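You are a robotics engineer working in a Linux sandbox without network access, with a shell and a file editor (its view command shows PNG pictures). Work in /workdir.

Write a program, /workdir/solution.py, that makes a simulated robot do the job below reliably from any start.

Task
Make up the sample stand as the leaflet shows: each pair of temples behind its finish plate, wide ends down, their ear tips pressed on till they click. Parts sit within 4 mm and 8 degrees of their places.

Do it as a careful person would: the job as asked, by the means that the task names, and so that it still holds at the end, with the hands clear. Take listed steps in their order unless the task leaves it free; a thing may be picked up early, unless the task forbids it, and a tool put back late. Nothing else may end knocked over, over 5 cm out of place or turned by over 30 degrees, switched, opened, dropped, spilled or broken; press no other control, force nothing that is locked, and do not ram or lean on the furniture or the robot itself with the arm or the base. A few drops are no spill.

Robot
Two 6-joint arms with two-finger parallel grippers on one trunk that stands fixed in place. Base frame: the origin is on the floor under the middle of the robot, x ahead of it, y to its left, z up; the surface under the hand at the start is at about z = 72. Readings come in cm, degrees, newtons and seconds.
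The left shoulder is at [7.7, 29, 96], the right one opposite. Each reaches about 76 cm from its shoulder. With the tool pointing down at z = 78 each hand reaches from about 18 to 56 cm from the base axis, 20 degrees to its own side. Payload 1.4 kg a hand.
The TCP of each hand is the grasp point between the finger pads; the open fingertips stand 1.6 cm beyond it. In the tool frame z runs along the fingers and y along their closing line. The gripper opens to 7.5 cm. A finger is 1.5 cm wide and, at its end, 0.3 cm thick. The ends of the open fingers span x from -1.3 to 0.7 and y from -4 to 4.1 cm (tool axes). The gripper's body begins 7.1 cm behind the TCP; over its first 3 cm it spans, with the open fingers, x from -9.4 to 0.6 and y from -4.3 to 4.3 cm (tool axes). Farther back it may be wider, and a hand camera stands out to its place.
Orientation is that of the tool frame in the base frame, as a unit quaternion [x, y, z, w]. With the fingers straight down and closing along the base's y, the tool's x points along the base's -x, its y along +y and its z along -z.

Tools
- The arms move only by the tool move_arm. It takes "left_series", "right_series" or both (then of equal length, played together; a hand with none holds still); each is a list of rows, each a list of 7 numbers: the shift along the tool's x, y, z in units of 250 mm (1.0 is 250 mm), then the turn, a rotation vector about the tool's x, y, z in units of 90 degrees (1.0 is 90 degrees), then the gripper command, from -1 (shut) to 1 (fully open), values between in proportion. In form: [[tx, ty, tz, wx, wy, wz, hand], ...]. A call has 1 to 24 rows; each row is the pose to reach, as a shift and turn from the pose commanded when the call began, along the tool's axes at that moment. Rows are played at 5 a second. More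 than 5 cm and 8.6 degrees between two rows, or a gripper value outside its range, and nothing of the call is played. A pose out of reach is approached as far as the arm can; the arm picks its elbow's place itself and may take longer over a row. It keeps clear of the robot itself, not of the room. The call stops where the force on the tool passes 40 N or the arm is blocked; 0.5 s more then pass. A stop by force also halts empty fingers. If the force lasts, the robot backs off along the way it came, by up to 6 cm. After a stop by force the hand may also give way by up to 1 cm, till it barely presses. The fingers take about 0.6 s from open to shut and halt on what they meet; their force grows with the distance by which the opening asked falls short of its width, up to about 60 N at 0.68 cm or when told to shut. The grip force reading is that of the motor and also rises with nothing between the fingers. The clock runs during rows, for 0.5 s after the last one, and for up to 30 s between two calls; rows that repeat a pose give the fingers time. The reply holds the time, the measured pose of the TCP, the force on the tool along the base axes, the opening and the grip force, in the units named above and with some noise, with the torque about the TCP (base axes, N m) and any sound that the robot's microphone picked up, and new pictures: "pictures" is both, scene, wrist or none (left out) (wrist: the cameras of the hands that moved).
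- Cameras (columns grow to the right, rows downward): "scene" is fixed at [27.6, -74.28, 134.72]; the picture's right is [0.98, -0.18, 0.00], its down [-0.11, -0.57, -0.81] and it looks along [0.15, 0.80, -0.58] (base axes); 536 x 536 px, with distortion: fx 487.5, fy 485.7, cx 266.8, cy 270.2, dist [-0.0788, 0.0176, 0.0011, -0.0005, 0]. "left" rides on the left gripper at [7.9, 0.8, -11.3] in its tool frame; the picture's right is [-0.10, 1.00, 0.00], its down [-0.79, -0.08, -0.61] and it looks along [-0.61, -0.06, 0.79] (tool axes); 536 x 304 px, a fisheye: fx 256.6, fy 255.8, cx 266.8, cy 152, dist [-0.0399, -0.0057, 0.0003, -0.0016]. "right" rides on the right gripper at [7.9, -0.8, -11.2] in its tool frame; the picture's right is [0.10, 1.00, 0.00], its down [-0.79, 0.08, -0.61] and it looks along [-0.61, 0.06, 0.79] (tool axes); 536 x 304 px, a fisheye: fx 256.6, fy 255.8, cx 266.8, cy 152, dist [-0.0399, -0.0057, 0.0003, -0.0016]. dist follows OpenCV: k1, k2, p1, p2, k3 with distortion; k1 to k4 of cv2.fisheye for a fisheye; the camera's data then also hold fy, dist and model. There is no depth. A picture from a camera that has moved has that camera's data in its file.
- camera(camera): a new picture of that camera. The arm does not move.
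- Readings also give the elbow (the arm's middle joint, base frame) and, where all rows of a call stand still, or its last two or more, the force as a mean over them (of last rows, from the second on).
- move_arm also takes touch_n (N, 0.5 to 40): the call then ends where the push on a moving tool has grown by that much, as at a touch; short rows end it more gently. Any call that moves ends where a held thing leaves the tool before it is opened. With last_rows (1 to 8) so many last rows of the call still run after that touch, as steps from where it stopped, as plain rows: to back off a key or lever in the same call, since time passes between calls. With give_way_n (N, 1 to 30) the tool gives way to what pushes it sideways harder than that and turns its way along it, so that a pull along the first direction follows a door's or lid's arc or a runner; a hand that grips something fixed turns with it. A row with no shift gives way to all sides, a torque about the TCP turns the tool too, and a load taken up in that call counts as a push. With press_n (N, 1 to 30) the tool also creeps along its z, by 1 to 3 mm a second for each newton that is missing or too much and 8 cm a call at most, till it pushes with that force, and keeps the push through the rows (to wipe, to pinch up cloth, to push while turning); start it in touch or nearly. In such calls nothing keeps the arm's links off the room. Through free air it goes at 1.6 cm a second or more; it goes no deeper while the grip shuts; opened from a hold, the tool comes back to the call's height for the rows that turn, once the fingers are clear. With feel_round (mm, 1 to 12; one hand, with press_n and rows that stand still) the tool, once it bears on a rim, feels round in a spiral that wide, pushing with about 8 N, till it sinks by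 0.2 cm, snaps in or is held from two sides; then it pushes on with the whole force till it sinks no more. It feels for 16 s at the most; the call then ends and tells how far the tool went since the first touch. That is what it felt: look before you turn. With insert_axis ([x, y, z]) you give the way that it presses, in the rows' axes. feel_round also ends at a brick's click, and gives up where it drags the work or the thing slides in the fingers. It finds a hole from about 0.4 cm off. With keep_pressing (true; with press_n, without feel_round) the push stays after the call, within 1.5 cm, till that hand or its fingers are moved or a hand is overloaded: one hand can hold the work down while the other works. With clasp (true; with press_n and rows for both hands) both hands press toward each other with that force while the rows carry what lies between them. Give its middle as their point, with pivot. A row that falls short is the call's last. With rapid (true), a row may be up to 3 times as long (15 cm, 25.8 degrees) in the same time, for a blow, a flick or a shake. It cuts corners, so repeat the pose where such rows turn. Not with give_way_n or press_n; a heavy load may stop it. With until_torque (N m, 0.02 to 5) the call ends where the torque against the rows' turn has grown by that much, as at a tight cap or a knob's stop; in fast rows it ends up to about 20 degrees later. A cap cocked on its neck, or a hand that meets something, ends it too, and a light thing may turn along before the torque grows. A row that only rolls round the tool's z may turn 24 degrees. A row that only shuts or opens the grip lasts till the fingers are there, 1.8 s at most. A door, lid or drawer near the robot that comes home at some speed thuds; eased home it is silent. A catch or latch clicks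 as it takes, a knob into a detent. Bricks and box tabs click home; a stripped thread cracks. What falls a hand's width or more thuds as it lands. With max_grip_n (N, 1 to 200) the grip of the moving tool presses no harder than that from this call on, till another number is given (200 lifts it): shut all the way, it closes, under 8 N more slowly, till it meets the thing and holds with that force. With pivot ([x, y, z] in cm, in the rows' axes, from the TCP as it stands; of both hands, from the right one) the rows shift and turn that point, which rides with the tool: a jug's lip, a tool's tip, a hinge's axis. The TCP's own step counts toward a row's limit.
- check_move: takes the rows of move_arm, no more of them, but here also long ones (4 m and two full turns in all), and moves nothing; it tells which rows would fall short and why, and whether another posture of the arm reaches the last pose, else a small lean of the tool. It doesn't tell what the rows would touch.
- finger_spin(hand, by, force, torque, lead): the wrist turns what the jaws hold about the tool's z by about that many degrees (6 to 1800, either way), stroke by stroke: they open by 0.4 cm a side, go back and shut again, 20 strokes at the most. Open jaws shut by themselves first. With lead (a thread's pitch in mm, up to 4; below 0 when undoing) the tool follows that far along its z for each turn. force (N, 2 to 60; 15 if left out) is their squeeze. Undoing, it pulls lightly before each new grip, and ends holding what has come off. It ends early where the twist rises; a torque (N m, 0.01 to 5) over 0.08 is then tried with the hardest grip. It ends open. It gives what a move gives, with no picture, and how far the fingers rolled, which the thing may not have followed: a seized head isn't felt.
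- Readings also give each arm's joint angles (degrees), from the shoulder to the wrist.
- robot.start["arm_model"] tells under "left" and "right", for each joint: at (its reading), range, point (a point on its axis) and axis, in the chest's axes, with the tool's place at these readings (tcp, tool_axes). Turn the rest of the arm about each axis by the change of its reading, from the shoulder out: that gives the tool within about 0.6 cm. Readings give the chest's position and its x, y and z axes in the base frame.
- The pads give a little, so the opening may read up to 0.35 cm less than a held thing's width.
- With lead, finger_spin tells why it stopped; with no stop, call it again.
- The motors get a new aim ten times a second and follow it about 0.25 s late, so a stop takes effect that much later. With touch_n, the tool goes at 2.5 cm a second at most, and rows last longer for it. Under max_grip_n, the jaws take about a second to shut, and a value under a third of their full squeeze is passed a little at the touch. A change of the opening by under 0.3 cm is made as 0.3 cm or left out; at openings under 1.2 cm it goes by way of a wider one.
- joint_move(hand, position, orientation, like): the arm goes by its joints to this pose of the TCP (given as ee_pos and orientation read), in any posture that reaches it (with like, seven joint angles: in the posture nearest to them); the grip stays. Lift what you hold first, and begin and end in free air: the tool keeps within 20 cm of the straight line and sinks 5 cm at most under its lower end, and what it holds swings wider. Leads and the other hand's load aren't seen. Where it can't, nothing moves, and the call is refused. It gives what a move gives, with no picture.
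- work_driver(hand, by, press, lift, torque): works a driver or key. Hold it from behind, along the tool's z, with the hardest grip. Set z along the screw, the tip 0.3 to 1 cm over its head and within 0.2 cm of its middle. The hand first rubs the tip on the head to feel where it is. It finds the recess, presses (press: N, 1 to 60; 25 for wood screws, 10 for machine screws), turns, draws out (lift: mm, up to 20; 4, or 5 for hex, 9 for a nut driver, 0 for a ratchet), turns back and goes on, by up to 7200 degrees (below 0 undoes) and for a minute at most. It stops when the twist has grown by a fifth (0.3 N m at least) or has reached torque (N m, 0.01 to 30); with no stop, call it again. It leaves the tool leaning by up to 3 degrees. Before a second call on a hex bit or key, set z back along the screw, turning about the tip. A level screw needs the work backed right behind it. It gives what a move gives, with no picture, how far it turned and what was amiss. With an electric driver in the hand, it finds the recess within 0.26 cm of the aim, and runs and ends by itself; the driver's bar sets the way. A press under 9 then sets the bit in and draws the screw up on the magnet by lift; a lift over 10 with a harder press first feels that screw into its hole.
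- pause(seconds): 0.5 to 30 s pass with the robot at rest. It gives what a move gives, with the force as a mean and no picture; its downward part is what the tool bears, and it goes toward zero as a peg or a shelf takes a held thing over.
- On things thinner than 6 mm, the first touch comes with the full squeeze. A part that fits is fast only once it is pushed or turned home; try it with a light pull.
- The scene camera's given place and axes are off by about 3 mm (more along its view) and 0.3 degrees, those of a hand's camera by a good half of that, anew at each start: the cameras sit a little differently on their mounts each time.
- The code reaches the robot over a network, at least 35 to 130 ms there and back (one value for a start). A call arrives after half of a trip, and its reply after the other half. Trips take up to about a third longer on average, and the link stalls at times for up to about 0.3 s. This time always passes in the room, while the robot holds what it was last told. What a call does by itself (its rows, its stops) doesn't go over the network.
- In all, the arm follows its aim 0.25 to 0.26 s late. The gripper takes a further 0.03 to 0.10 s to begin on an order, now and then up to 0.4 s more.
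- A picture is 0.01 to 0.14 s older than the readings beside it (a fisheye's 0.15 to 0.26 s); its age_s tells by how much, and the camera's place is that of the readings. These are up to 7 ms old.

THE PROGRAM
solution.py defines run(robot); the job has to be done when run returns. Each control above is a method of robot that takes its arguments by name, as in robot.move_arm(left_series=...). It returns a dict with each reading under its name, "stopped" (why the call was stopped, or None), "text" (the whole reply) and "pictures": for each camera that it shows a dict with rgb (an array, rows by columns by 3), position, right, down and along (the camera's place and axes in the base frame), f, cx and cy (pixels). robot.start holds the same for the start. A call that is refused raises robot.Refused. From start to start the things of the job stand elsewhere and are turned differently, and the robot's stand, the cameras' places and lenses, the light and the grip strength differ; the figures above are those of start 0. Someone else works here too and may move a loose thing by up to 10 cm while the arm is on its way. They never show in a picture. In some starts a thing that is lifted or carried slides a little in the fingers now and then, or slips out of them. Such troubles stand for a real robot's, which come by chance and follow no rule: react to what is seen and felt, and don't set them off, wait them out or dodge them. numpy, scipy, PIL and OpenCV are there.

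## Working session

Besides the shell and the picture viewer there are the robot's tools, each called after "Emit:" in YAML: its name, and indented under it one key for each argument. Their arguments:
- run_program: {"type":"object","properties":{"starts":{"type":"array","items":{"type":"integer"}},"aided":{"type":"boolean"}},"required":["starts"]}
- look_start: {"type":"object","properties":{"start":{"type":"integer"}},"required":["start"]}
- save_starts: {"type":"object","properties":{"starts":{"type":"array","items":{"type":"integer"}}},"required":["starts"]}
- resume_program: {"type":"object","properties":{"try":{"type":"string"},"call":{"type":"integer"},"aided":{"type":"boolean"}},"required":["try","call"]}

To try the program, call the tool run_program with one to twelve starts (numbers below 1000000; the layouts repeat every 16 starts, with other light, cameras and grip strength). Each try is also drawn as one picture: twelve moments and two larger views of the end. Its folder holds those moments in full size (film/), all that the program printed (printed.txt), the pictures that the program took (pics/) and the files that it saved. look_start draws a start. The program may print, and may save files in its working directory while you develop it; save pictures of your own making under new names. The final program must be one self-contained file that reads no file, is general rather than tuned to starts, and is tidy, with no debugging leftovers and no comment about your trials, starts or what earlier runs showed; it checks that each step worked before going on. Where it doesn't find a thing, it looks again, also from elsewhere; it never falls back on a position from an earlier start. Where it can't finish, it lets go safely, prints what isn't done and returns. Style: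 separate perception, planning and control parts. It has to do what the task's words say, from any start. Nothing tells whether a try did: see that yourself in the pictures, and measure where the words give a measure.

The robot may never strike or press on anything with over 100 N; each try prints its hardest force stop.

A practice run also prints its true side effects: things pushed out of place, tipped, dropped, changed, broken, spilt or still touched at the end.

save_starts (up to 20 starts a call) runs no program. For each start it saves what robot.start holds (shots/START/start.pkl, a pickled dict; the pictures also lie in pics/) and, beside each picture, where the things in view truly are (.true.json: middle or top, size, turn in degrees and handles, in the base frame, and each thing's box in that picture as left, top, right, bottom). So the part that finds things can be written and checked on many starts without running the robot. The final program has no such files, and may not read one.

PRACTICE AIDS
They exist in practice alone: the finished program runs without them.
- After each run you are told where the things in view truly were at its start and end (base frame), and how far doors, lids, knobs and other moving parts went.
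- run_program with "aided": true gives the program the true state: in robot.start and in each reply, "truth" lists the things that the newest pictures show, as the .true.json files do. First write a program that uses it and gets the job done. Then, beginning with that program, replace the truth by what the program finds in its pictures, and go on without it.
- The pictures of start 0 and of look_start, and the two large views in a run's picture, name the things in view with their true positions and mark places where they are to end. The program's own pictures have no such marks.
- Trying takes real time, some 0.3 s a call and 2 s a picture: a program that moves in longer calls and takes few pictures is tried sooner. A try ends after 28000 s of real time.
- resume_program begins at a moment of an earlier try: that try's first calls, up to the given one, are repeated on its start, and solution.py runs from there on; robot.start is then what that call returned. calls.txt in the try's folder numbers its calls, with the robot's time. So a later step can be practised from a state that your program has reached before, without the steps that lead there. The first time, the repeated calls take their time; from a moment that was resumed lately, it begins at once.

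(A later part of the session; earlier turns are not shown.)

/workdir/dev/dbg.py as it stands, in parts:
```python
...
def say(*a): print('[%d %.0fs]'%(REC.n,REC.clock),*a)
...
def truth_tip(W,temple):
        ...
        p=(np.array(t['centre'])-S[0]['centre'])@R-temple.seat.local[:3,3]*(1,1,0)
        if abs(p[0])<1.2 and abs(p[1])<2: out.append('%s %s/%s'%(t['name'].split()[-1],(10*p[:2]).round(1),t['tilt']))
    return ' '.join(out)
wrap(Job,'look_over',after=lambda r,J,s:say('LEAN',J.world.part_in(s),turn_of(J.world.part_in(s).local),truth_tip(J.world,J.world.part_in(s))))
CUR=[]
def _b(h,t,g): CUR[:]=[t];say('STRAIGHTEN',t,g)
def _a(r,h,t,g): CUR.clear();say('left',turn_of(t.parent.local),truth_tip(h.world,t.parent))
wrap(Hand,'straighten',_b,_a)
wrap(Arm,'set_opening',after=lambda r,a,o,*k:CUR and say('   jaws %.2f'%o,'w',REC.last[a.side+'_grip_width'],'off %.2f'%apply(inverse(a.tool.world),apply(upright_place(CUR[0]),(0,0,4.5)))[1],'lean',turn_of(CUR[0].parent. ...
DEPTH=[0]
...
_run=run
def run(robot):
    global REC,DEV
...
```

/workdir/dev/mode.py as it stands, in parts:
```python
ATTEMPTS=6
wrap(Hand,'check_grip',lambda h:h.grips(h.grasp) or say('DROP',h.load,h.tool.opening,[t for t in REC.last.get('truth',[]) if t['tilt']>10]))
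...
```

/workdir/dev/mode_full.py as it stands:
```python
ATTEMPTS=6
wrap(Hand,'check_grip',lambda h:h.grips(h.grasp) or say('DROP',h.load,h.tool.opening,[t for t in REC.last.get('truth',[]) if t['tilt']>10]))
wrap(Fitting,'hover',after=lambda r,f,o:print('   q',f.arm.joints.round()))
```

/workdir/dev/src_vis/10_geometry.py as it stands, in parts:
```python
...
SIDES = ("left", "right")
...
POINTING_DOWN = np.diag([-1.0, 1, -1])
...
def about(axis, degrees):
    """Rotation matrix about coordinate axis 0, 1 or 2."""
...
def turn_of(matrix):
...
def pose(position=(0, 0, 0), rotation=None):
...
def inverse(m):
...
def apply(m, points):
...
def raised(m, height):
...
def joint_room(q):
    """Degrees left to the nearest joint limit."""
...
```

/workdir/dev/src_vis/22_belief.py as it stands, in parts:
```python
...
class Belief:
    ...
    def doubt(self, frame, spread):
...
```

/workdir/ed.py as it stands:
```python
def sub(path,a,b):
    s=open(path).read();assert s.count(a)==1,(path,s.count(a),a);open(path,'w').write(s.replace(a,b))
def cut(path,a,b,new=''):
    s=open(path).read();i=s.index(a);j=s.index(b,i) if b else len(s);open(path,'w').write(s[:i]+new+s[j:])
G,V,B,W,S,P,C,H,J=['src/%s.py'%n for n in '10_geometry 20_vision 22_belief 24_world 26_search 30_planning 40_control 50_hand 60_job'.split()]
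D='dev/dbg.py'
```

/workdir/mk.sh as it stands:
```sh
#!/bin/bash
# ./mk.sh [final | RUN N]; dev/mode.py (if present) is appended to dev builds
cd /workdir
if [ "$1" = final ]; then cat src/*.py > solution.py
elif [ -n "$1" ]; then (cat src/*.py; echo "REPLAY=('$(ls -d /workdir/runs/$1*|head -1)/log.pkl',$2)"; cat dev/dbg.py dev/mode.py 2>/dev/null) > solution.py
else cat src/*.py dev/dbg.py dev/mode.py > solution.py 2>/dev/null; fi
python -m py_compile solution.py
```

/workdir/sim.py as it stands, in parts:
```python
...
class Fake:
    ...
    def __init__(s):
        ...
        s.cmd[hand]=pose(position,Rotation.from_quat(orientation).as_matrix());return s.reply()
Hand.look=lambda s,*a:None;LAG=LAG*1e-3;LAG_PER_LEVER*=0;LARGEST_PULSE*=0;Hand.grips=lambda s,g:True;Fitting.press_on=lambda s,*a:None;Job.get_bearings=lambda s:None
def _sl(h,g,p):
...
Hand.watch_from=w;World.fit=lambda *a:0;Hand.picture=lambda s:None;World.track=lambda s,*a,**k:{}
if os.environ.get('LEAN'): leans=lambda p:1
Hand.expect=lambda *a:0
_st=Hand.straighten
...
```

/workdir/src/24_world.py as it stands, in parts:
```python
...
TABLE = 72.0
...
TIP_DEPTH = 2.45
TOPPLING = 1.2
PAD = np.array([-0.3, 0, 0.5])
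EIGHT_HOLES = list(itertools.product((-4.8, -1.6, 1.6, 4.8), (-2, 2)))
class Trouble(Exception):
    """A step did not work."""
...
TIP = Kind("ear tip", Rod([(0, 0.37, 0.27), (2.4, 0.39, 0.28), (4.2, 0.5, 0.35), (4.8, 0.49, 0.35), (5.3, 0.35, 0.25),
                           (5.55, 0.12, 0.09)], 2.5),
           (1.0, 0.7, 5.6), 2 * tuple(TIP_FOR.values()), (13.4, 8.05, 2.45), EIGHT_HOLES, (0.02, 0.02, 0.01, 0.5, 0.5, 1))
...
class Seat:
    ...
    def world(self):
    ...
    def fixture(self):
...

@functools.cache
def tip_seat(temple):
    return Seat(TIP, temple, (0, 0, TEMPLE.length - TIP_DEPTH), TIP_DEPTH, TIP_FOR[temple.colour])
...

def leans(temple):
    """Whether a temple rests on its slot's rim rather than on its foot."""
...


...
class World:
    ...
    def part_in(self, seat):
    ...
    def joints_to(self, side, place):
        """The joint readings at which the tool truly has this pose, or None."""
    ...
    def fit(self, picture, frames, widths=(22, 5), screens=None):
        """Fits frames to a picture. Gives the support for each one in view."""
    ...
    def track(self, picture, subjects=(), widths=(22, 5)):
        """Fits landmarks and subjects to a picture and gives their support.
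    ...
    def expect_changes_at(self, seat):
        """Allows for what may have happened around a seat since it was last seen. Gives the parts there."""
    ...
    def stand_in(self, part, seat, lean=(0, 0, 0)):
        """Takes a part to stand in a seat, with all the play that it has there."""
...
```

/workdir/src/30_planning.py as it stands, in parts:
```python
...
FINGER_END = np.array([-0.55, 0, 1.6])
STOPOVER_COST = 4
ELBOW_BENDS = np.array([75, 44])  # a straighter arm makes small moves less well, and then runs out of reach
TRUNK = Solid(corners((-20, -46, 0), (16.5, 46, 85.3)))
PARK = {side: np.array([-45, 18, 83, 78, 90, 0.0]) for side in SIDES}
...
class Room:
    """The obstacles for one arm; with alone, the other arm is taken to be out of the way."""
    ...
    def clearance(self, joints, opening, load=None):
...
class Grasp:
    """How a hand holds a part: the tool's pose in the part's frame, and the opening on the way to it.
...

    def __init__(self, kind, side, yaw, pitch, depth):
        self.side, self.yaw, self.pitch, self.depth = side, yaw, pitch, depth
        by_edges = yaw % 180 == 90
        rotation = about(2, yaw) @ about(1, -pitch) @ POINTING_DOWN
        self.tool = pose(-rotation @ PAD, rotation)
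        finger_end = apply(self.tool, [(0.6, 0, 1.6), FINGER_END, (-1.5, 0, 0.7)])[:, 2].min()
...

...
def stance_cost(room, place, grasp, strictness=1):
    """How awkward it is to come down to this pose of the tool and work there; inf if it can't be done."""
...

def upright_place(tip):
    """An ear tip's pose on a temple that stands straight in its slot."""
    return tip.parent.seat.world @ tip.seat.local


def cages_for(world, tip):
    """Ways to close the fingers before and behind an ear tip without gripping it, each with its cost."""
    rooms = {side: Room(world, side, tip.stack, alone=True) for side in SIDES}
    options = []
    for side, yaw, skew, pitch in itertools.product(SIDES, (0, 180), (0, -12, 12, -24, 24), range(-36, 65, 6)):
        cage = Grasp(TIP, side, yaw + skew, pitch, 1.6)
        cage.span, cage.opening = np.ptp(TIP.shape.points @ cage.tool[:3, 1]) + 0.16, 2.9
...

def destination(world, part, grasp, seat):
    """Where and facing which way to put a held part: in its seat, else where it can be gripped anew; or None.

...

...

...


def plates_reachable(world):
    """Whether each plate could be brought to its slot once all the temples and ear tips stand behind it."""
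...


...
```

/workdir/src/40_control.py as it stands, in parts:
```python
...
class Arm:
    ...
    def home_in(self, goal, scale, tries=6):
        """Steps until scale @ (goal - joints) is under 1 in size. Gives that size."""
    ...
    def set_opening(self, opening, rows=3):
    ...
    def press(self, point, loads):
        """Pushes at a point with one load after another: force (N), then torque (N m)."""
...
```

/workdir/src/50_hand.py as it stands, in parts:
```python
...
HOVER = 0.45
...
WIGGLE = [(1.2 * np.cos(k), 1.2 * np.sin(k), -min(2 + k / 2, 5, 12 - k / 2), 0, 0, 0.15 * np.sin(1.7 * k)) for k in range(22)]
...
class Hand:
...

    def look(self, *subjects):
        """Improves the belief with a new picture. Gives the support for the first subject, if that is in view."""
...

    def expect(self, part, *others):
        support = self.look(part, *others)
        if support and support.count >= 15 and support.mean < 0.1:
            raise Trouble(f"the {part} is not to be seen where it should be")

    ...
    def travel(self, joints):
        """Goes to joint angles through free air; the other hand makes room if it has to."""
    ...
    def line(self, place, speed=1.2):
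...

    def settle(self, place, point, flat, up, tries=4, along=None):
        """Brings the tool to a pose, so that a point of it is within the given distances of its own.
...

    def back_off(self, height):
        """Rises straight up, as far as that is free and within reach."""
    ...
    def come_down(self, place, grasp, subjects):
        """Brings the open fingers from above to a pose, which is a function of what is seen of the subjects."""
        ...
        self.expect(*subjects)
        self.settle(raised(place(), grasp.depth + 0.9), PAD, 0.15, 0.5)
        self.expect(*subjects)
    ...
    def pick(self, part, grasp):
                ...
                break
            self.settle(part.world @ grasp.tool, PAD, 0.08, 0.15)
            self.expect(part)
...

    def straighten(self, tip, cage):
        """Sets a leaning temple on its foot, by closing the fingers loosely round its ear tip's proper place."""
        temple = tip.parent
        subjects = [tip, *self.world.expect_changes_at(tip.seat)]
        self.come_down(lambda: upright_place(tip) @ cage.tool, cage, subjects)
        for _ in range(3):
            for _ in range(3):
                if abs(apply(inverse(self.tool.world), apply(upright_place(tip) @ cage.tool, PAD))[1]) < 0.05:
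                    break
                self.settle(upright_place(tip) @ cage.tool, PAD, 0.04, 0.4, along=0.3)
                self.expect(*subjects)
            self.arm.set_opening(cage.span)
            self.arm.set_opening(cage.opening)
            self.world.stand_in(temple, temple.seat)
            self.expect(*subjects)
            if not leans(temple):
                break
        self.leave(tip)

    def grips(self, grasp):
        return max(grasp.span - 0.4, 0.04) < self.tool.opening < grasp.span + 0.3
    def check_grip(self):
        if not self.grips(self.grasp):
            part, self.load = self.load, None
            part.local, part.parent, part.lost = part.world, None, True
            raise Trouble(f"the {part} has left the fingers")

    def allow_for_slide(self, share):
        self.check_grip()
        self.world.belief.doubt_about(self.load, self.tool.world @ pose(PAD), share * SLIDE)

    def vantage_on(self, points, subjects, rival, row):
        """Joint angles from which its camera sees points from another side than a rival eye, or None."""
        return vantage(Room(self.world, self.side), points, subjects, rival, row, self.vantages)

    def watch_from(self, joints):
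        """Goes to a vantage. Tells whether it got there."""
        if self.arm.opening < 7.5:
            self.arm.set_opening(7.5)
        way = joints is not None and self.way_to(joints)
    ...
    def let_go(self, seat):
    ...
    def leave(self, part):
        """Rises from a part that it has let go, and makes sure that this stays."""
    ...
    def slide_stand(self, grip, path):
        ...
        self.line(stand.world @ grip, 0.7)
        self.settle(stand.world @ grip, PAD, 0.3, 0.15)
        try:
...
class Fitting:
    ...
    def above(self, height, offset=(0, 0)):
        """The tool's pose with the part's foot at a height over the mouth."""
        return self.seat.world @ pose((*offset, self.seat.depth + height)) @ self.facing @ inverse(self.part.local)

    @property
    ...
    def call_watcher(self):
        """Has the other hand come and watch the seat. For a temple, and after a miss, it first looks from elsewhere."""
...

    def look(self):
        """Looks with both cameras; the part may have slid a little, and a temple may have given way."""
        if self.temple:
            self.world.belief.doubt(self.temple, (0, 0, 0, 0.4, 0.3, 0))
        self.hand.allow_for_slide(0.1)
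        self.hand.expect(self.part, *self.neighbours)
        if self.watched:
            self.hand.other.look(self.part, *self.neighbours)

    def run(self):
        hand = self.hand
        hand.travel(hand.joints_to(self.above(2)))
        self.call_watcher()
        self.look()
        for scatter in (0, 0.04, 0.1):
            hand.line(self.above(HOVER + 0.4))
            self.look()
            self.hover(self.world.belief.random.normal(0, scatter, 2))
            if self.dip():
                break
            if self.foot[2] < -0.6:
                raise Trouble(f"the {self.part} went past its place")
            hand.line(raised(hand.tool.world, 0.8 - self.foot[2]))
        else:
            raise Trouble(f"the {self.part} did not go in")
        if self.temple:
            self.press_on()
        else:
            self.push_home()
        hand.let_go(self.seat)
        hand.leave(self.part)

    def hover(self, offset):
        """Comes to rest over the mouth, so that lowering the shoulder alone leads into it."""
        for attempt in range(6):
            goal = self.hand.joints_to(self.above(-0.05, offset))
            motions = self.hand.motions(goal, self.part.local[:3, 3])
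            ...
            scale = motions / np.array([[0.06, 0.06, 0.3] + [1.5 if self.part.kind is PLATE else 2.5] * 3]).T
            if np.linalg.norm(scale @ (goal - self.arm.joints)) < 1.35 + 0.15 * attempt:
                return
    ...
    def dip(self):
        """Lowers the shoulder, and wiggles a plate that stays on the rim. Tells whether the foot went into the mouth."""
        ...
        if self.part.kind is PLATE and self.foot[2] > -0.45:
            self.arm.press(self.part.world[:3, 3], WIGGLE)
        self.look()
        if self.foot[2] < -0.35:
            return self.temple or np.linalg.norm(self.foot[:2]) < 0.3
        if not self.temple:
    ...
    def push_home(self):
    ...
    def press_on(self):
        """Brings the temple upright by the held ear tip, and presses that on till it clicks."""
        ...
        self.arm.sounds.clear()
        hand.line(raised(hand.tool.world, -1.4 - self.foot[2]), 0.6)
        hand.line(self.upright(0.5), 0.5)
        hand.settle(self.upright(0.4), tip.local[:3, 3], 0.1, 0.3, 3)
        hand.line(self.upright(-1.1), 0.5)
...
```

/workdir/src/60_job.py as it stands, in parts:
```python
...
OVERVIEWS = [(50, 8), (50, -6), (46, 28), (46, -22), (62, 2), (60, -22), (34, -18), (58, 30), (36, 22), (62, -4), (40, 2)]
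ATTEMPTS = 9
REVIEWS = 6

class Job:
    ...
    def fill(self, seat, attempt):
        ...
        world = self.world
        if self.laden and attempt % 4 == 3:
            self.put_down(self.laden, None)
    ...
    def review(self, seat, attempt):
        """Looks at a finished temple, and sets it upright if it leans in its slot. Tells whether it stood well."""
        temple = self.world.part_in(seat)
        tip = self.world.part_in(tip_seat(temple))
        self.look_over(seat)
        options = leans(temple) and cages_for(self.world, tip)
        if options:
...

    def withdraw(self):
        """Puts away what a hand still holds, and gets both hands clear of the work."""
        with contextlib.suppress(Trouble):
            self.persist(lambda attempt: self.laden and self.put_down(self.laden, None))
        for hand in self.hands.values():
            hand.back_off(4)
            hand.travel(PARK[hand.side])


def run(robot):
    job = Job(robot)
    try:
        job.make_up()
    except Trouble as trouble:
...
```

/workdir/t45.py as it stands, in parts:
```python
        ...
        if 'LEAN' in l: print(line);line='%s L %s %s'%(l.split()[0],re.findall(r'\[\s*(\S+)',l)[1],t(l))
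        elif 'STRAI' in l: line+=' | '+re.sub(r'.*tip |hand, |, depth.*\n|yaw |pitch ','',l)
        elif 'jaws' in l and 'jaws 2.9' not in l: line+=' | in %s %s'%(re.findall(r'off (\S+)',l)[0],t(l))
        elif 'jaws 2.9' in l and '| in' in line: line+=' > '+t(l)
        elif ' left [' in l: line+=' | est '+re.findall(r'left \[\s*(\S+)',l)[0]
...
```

```bash
cd /workdir && cat > /tmp/e.py <<'EOF'
from ed import *
# --- cage with offset and roll
sub(P,'def __init__(self, kind, side, yaw, pitch, depth):','def __init__(self, kind, side, yaw, pitch, depth, roll=0):')
sub(P,'''        rotation = about(2, yaw) @ about(1, -pitch) @ POINTING_DOWN
        self.tool =''','''        rotation = about(2, yaw) @ about(0, roll) @ about(1, -pitch) @ POINTING_DOWN
        self.tool =''')
cut(P,'def upright_place(tip):','def destination(','''def resting_place(tip):
    """Where to bring an ear tip that leans too far: just past upright, so that its temple rests on the slot's other rim."""
    return upright_place(tip) @ pose(-np.sign(sway(tip)) * RESTING_SWAY * Y)


def cages_for(world, tip):
    """Ways to close the fingers before and behind an ear tip without gripping or twisting it, each with its cost."""
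    rooms = {side: Room(world, side, tip.stack, alone=True) for side in SIDES}
    head, options = TIP.shape.points[TIP.shape.points[:, 2] > 4], []
    for side, yaw, skew, roll, pitch in itertools.product(SIDES, (0, 180), (0, -6, 6), range(-27, 28, 9), range(-36, 65, 6)):
        cage = Grasp(TIP, side, yaw + skew, pitch, 1.6, roll)
        across = apply(inverse(cage.tool), head)[:, 1]
        cage.tool = cage.tool @ pose((across.min() + across.max()) / 2 * Y)
        cage.span, cage.opening = np.ptp(across) + 0.12, np.ptp(across) + 2.4
        cost = cage.cost + (skew / 8) ** 2 + (roll / 12) ** 2
        options.append((cost + stance_cost(rooms[side], resting_place(tip) @ cage.tool, cage), cage))
    return [option for option in options if option[0] < np.inf]


''')
sub(P,'STOPOVER_COST = 4\n','STOPOVER_COST = 4\nRESTING_SWAY = 0.21\n')
cut(W,'def leans(','@functools.cache\ndef solids_at','''def upright_place(tip):
    """An ear tip's pose on a temple that stands straight in its slot."""
    return tip.parent.seat.world @ tip.seat.local


def sway(tip):
    """How far an ear tip's middle lies behind its place, as its temple leans in the slot."""
    return apply(inverse(upright_place(tip)) @ tip.world, TIP.length / 2 * Z)[1]


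''')
sub(W,"TOPPLING = 1.2\n","SWAY_LIMIT = 0.31\n")
cut(H,'    def straighten(self','    def grips(','''    def straighten(self, tip, cage):
        """Brings a leaning ear tip back to its place, by closing the fingers loosely round it."""
        subjects = [tip, *self.world.expect_changes_at(tip.seat, keep=1)]
        offset = inverse(upright_place(tip)) @ resting_place(tip) @ cage.tool

        def place():
            return upright_place(tip) @ offset

        self.come_down(place, cage, subjects)
        for _ in range(4):
            if abs(apply(inverse(self.tool.world) @ place(), PAD)[1]) < 0.05:
                break
            self.settle(place(), PAD, (0.3, 0.04, 0.3), place()[:3, :3])
            self.expect(*subjects)
        self.arm.set_opening(cage.span)
        self.arm.set_opening(cage.opening)
        self.world.stand_in(tip.parent, tip.parent.seat)
        self.line(raised(self.tool.world, cage.depth + 1.2))

''')
cut(H,'    def settle(','    def back_off','''    def settle(self, place, point, within, axes=np.eye(3), tries=4):
        """Brings the tool to a pose, so that a point of it is within the given distances of its own, along axes."""
        joints = self.joints_to(place)
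        motions = self.motions(joints, point)
        motions[:3] = axes.T @ motions[:3]
        self.arm.home_in(joints, motions / np.array([[*within, 2, 2, 2.5]]).T, tries)

''')
sub(H,'PAD, 0.15, 0.5)','PAD, (0.15, 0.15, 0.5))')
sub(H,'PAD, 0.08, 0.15)','PAD, (0.08, 0.08, 0.15))')
sub(H,'PAD, 0.3, 0.15)','PAD, (0.3, 0.3, 0.15))')
sub(H,'tip.local[:3, 3], 0.1, 0.3, 3)','tip.local[:3, 3], (0.1, 0.1, 0.3), tries=3)')
sub(H,'tip.seat, keep=1)','tip.seat)')
sub(H,'''        subjects = [tip, *self.world.expect_changes_at(tip.seat)]
        offset = inverse(upright_place(tip)) @ resting_place(tip) @ cage.tool
''','''        offset = inverse(upright_place(tip)) @ resting_place(tip) @ cage.tool
        subjects = [tip, *self.world.expect_changes_at(tip.seat)]
''')
sub(J,'options = leans(temple) and','options = abs(sway(tip)) > SWAY_LIMIT and')
sub(J,'''        temple = self.world.part_in(seat)
        tip = self.world.part_in(tip_seat(temple))
''','''        tip = self.world.part_in(tip_seat(self.world.part_in(seat)))
''')
sub(J,'"""Looks at a finished temple, and sets it upright if it leans in its slot. Tells whether it stood well."""','"""Looks at a finished temple, and straightens it if it leans too far in its slot. Tells whether it stood well."""')
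sub(J,'REVIEWS = 6','REVIEWS = 8')
# --- tips: upright orientation, watcher first after contact
sub(H,'''        """The tool's pose with the part's foot at a height over the mouth."""
        return self.seat.world @ pose((*offset, self.seat.depth + height)) @ self.facing @ inverse(self.part.local)
''','''        """The tool's pose with the part upright and its foot at a height over the mouth."""
        foot = apply(self.seat.world, (*offset, self.seat.depth + height))
        return pose(foot, self.seat.fixture.world[:3, :3]) @ self.facing @ inverse(self.part.local)
''')
cut(H,'    def look(self):\n        """Looks with both','    def hover(','''    def look(self):
        """Looks with both cameras; the part may have slid a little."""
        self.hand.allow_for_slide(0.1)
        picture = self.hand.picture()
        self.world.fit(picture, [self.part])
        if self.watched:
            self.hand.other.look(self.part, *self.neighbours)
        self.hand.expect(self.part, *self.neighbours, picture=picture)

    def run(self):
        hand = self.hand
        hand.travel(hand.joints_to(self.above(2)))
        self.call_watcher()
        self.look()
        for scatter in (0, 0.04, 0.1):
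            hand.line(self.above(HOVER + 0.4))
            self.look()
            self.hover(self.world.belief.random.normal(0, scatter, 2))
            if self.dip():
                break
            if self.foot[2] < -0.6:
                raise Trouble(f"the {self.part} went past its place")
            hand.line(raised(hand.tool.world, 0.8 - self.foot[2]))
            if self.temple:
                self.world.stand_in(self.temple, self.temple.seat)
                self.look()
        else:
            raise Trouble(f"the {self.part} did not go in")
        if self.temple:
            self.press_on()
        else:
            self.push_home()
        hand.let_go(self.seat)
        hand.leave(self.part)

''')
sub(H,'''            self.arm.press(self.part.world[:3, 3], WIGGLE)
''','''            self.arm.press(self.part.world[:3, 3], WIGGLE)
        if self.temple:
            self.world.belief.doubt(self.temple, (0, 0, 0, 1, 0.3, 0))
''')
sub(H,'for attempt in range(6):\n            goal','for attempt in range(9):\n            goal')
sub(H,'1.35 + 0.15 * attempt','1.35 + 0.12 * attempt')
sub(H,'hand.line(raised(hand.tool.world, -1.4 - self.foot[2]), 0.6)','hand.line(raised(hand.tool.world, min(-1.1 - self.foot[2], 0)), 0.6)')
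cut(H,'    def look(self, *subjects):','        if support and support.count >= 15','''    def look(self, *subjects, picture=None):
        """Improves the belief with a picture. Gives the support for the first subject, if that is in view."""
        try:
            return self.world.track(picture or self.picture(), subjects).get(subjects[0])
        except Gone:
            self.world.belief.doubt(self.tool, [0.5] * 6)
            return self.world.track(self.picture(), subjects, (30, 10, 3)).get(subjects[0])

    def expect(self, part, *others, picture=None):
        support = self.look(part, *others, picture=picture)
''')
# --- last resort
sub(P,'def plates_reachable(','''def spot_on_table(room, part):
    """Joint angles at which a held part stands on a free spot of the table, or None."""
    for x, y, yaw in itertools.product(range(36, 66, 4), range(-36, 37, 4), range(0, 360, 30)):
        joints = room.world.joints_to(room.side, pose((x, y, TABLE + 0.5), about(2, yaw)) @ inverse(part.local))
        if joint_room(joints) > 5 and room.clearance(joints, 3) > 1 and room.clearance(joints, 3, part) > 0:
            return joints
    return None


def plates_reachable(''')
sub(H,'''        if not self.grips(self.grasp):
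            part, self.load = self.load, None
            part.local, part.parent, part.lost = part.world, None, True
            raise Trouble(f"the {part} has left the fingers")
''','''        if not self.grips(self.grasp):
            raise Trouble(f"the {self.lose_load()} has left the fingers")

    def lose_load(self):
        part, self.load = self.load, None
        part.local, part.parent, part.lost = part.world, None, True
        return part

    def set_aside(self):
        """Lets go of the held part on a free spot of the table."""
        joints = spot_on_table(Room(self.world, self.side, alone=True), self.load)
        if joints is None:
            raise Trouble(f"there is no room for the {self.load}")
        self.travel(joints)
        self.arm.set_opening(self.grasp.opening)
        self.lose_load()
''')
cut(J,'    def withdraw(self):','def run(robot)','''    def withdraw(self):
        """Puts away what a hand still holds, and gets both hands clear of the work."""
        with contextlib.suppress(Trouble):
            self.persist(lambda attempt: self.laden and self.put_down(self.laden, None))
        for hand in sorted(self.hands.values(), key=lambda hand: not hand.load):
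            with contextlib.suppress(Trouble, self.robot.Refused):
                if hand.load:
                    hand.set_aside()
                hand.back_off(4)
                hand.travel(PARK[hand.side])


''')
sub(J,'ATTEMPTS = 9','ATTEMPTS = 14')
sub(J,'attempt % 4 == 3','attempt % 5 == 4')
sub(D,"'lean',turn_of(CUR[0].parent.local)[:1],","")
sub(D,"say('LEAN',J.world.part_in(s),turn_of(J.world.part_in(s).local),","say('LEAN',J.world.part_in(s),np.array([10*sway(J.world.part_in(tip_seat(J.world.part_in(s))))]),")
sub(D,"t['name'].split()[-1],(10*p[:2]).round(1),t['tilt']))","t['name'].split()[-1],(10*p[:2]).round(1),t['tilt'])+'y%d'%((t['yaw']-S[0]['yaw']+90)%180-90))")
sub(D,"say('STRAIGHTEN',t,g)","say('STRAIGHTEN',t,g.side,g.yaw,g.pitch,'roll %.0f'%np.degrees(np.arcsin(g.tool[2,1])))")
sub('t45.py',"/\\d+',l)","/\\d+y-?\\d+',l)")
sub('t45.py',"elif 'jaws' in l and 'jaws 2.9' not in l","elif 'jaws' in l and 'jaws 3' not in l")
sub('t45.py',"elif 'jaws 2.9' in l","elif 'jaws 3' in l")
sub('t45.py',"        elif ' left [' in l: line+=' | est '+re.findall(r'left \\[\\s*(\\S+)',l)[0]\n","")
sub('t45.py',"|yaw |pitch ","|\\n")
EOF
python /tmp/e.py; sed -i 's/leans=lambda p:1/sway=lambda p:1/; s/Hand.look=lambda s,\*a:None/Hand.look=lambda s,*a,**k:None/; s/Hand.expect=lambda \*a:0/Hand.expect=lambda *a,**k:0/' sim.py; sed -i "s|OUT.append('S%s%d/%d\|%d'%(g.side\[0\],g.yaw,g.pitch,|OUT.append('S%s%d/%d/r%d\|%d'%(g.side[0],g.yaw,g.pitch,np.degrees(np.arcsin(g.tool[2,1])),|" sim.py
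cp dev/mode_full.py dev/mode.py; sed -i 's/ATTEMPTS=6/ATTEMPTS=8/' dev/mode.py dev/mode_full.py; ./mk.sh; (LEAN=1 timeout 550 python sim.py 15 > /tmp/a.log 2>&1 &) ; LEAN=1 timeout 550 python sim.py 5 2>&1 | tail -5 | cut -c1-900; sleep 20; tail -5 /tmp/a.log | cut -c1-900
```

```text
5 cpu 98 sim 978 goR90/60/1:9.7 niR90/56/1:3.6 coR90/52/1:2.8 blR90/44/1:2.6 niL90/56/5:2.8|61 niL90/48/2:5.5|52 goL90/52/5:2.3|72 goL90/40/4:3.6|55 blR90/60/5:3.1|73 blL90/20/2:8.6|93 blR90/60/5:3.2|68 coR90/60/5:2.9|60 coL90/64/5:3.6|60 brL90/52/2:2.3|72 brL90/56/2:4.2|73 blL90/52/2:3.1|55 blL90/64/2:3.6|68 grL90/64/2:3.3|55 grR90/56/2:4.4|45 reR90/60/2:2.7|63 reR90/56/2:2.5|62 goR90/60/1:9.7|60 goL90/48/1:2.0|90 niR90/56/1:3.6|54 coR90/52/1:2.2|69 blR90/44/1:1.9|71 Sr174/60/r-26|37 Sr174/60/r-26|38 Sr174/60/r-26|35 Sl6/42/r26|36 Sl6/60/r18|49 Sl6/54/r18|48 Sl6/48/r18|47 Sl6/54/r18|53
15 cpu 118 sim 1009 goR90/52/1:9.0 niR90/52/1:5.4 coR90/52/1:2.8 blR90/40/1:2.5 niL90/56/5:2.7|62 niL90/48/2:5.6|51 goL90/52/5:2.2|69 goL90/44/2:4.5|55 blL90/72/5:9.6|34 blL90/24/4:10.3|96 blL90/68/5:5.1|45 coL90/64/5:3.7|54 coL90/60/5:3.3|58 brL90/56/2:2.7|73 brR90/20/2:8.1|114 brL90/60/2:2.8|76 blL90/56/2:3.3|63 blL90/68/2:7.0|75 grL90/64/2:3.0|60 grR90/56/2:3.9|50 reR90/56/2:2.6|63 reR90/56/2:2.3|70 goR90/52/1:9.0|70 goL90/52/1:2.2|92 niR90/52/1:5.4|39 coR90/48/1:2.2|64 blR90/40/1:1.8|70 Sr174/60/r-18|53 Sr174/54/r-18|45 Sr174/60/r-18|45 Sr174/54/r-26|50 Sl6/54/r26|47 Sl6/48/r26|47 Sl6/42/r26|47 Sl6/42/r26|48
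```

```bash
cd /workdir; ls; cat dev/mode.py; wc -l src/*.py solution.py; cat mk.sh
```

```text
__pycache__
an3.py
cam0.py
cl.py
dev
dq.pkl
ed.py
fake.py
feas.py
fin.py
fit1.py
fit2.py
kin0.py
lay.py
ld.py
lib.py
mk.sh
mont.py
off.py
off_vis.py
ov.py
pics
runs
sh.sh
shots
sim.py
solution.py
src
start0
t1.py
t10.py
t11.py
t12.py
t13.py
t14.py
t15.py
t16.py
t17.py
t18.py
t19.py
t2.py
t20.py
t21.py
t22.py
t23.py
t24.py
t25.py
t26.py
t27.py
t28.py
t29.py
t3.py
t30.py
t31.py
t32.py
t33.py
t34.py
t35.py
t36.py
t37.py
t37v.py
t38.py
t39.py
t4.py
t40.py
t41.py
t42.py
t43.py
t44.py
t45.py
t46.py
t47.py
t48.py
t5.py
t6.py
t7.py
t8.py
t9.py
tr.py
trk0.py
v
ATTEMPTS=8
wrap(Hand,'check_grip',lambda h:h.grips(h.grasp) or say('DROP',h.load,h.tool.opening,[t for t in REC.last.get('truth',[]) if t['tilt']>10]))
wrap(Fitting,'hover',after=lambda r,f,o:print('   q',f.arm.joints.round()))
   154 src/10_geometry.py
   288 src/20_vision.py
   167 src/22_belief.py
   302 src/24_world.py
   195 src/26_search.py
   346 src/30_planning.py
   163 src/40_control.py
   347 src/50_hand.py
   217 src/60_job.py
  2316 solution.py
  4495 total
#!/bin/bash
# ./mk.sh [final | RUN N]; dev/mode.py (if present) is appended to dev builds
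cd /workdir
if [ "$1" = final ]; then cat src/*.py > solution.py
elif [ -n "$1" ]; then (cat src/*.py; echo "REPLAY=('$(ls -d /workdir/runs/$1*|head -1)/log.pkl',$2)"; cat dev/dbg.py dev/mode.py 2>/dev/null) > solution.py
else cat src/*.py dev/dbg.py dev/mode.py > solution.py 2>/dev/null; fi
python -m py_compile solution.py
```

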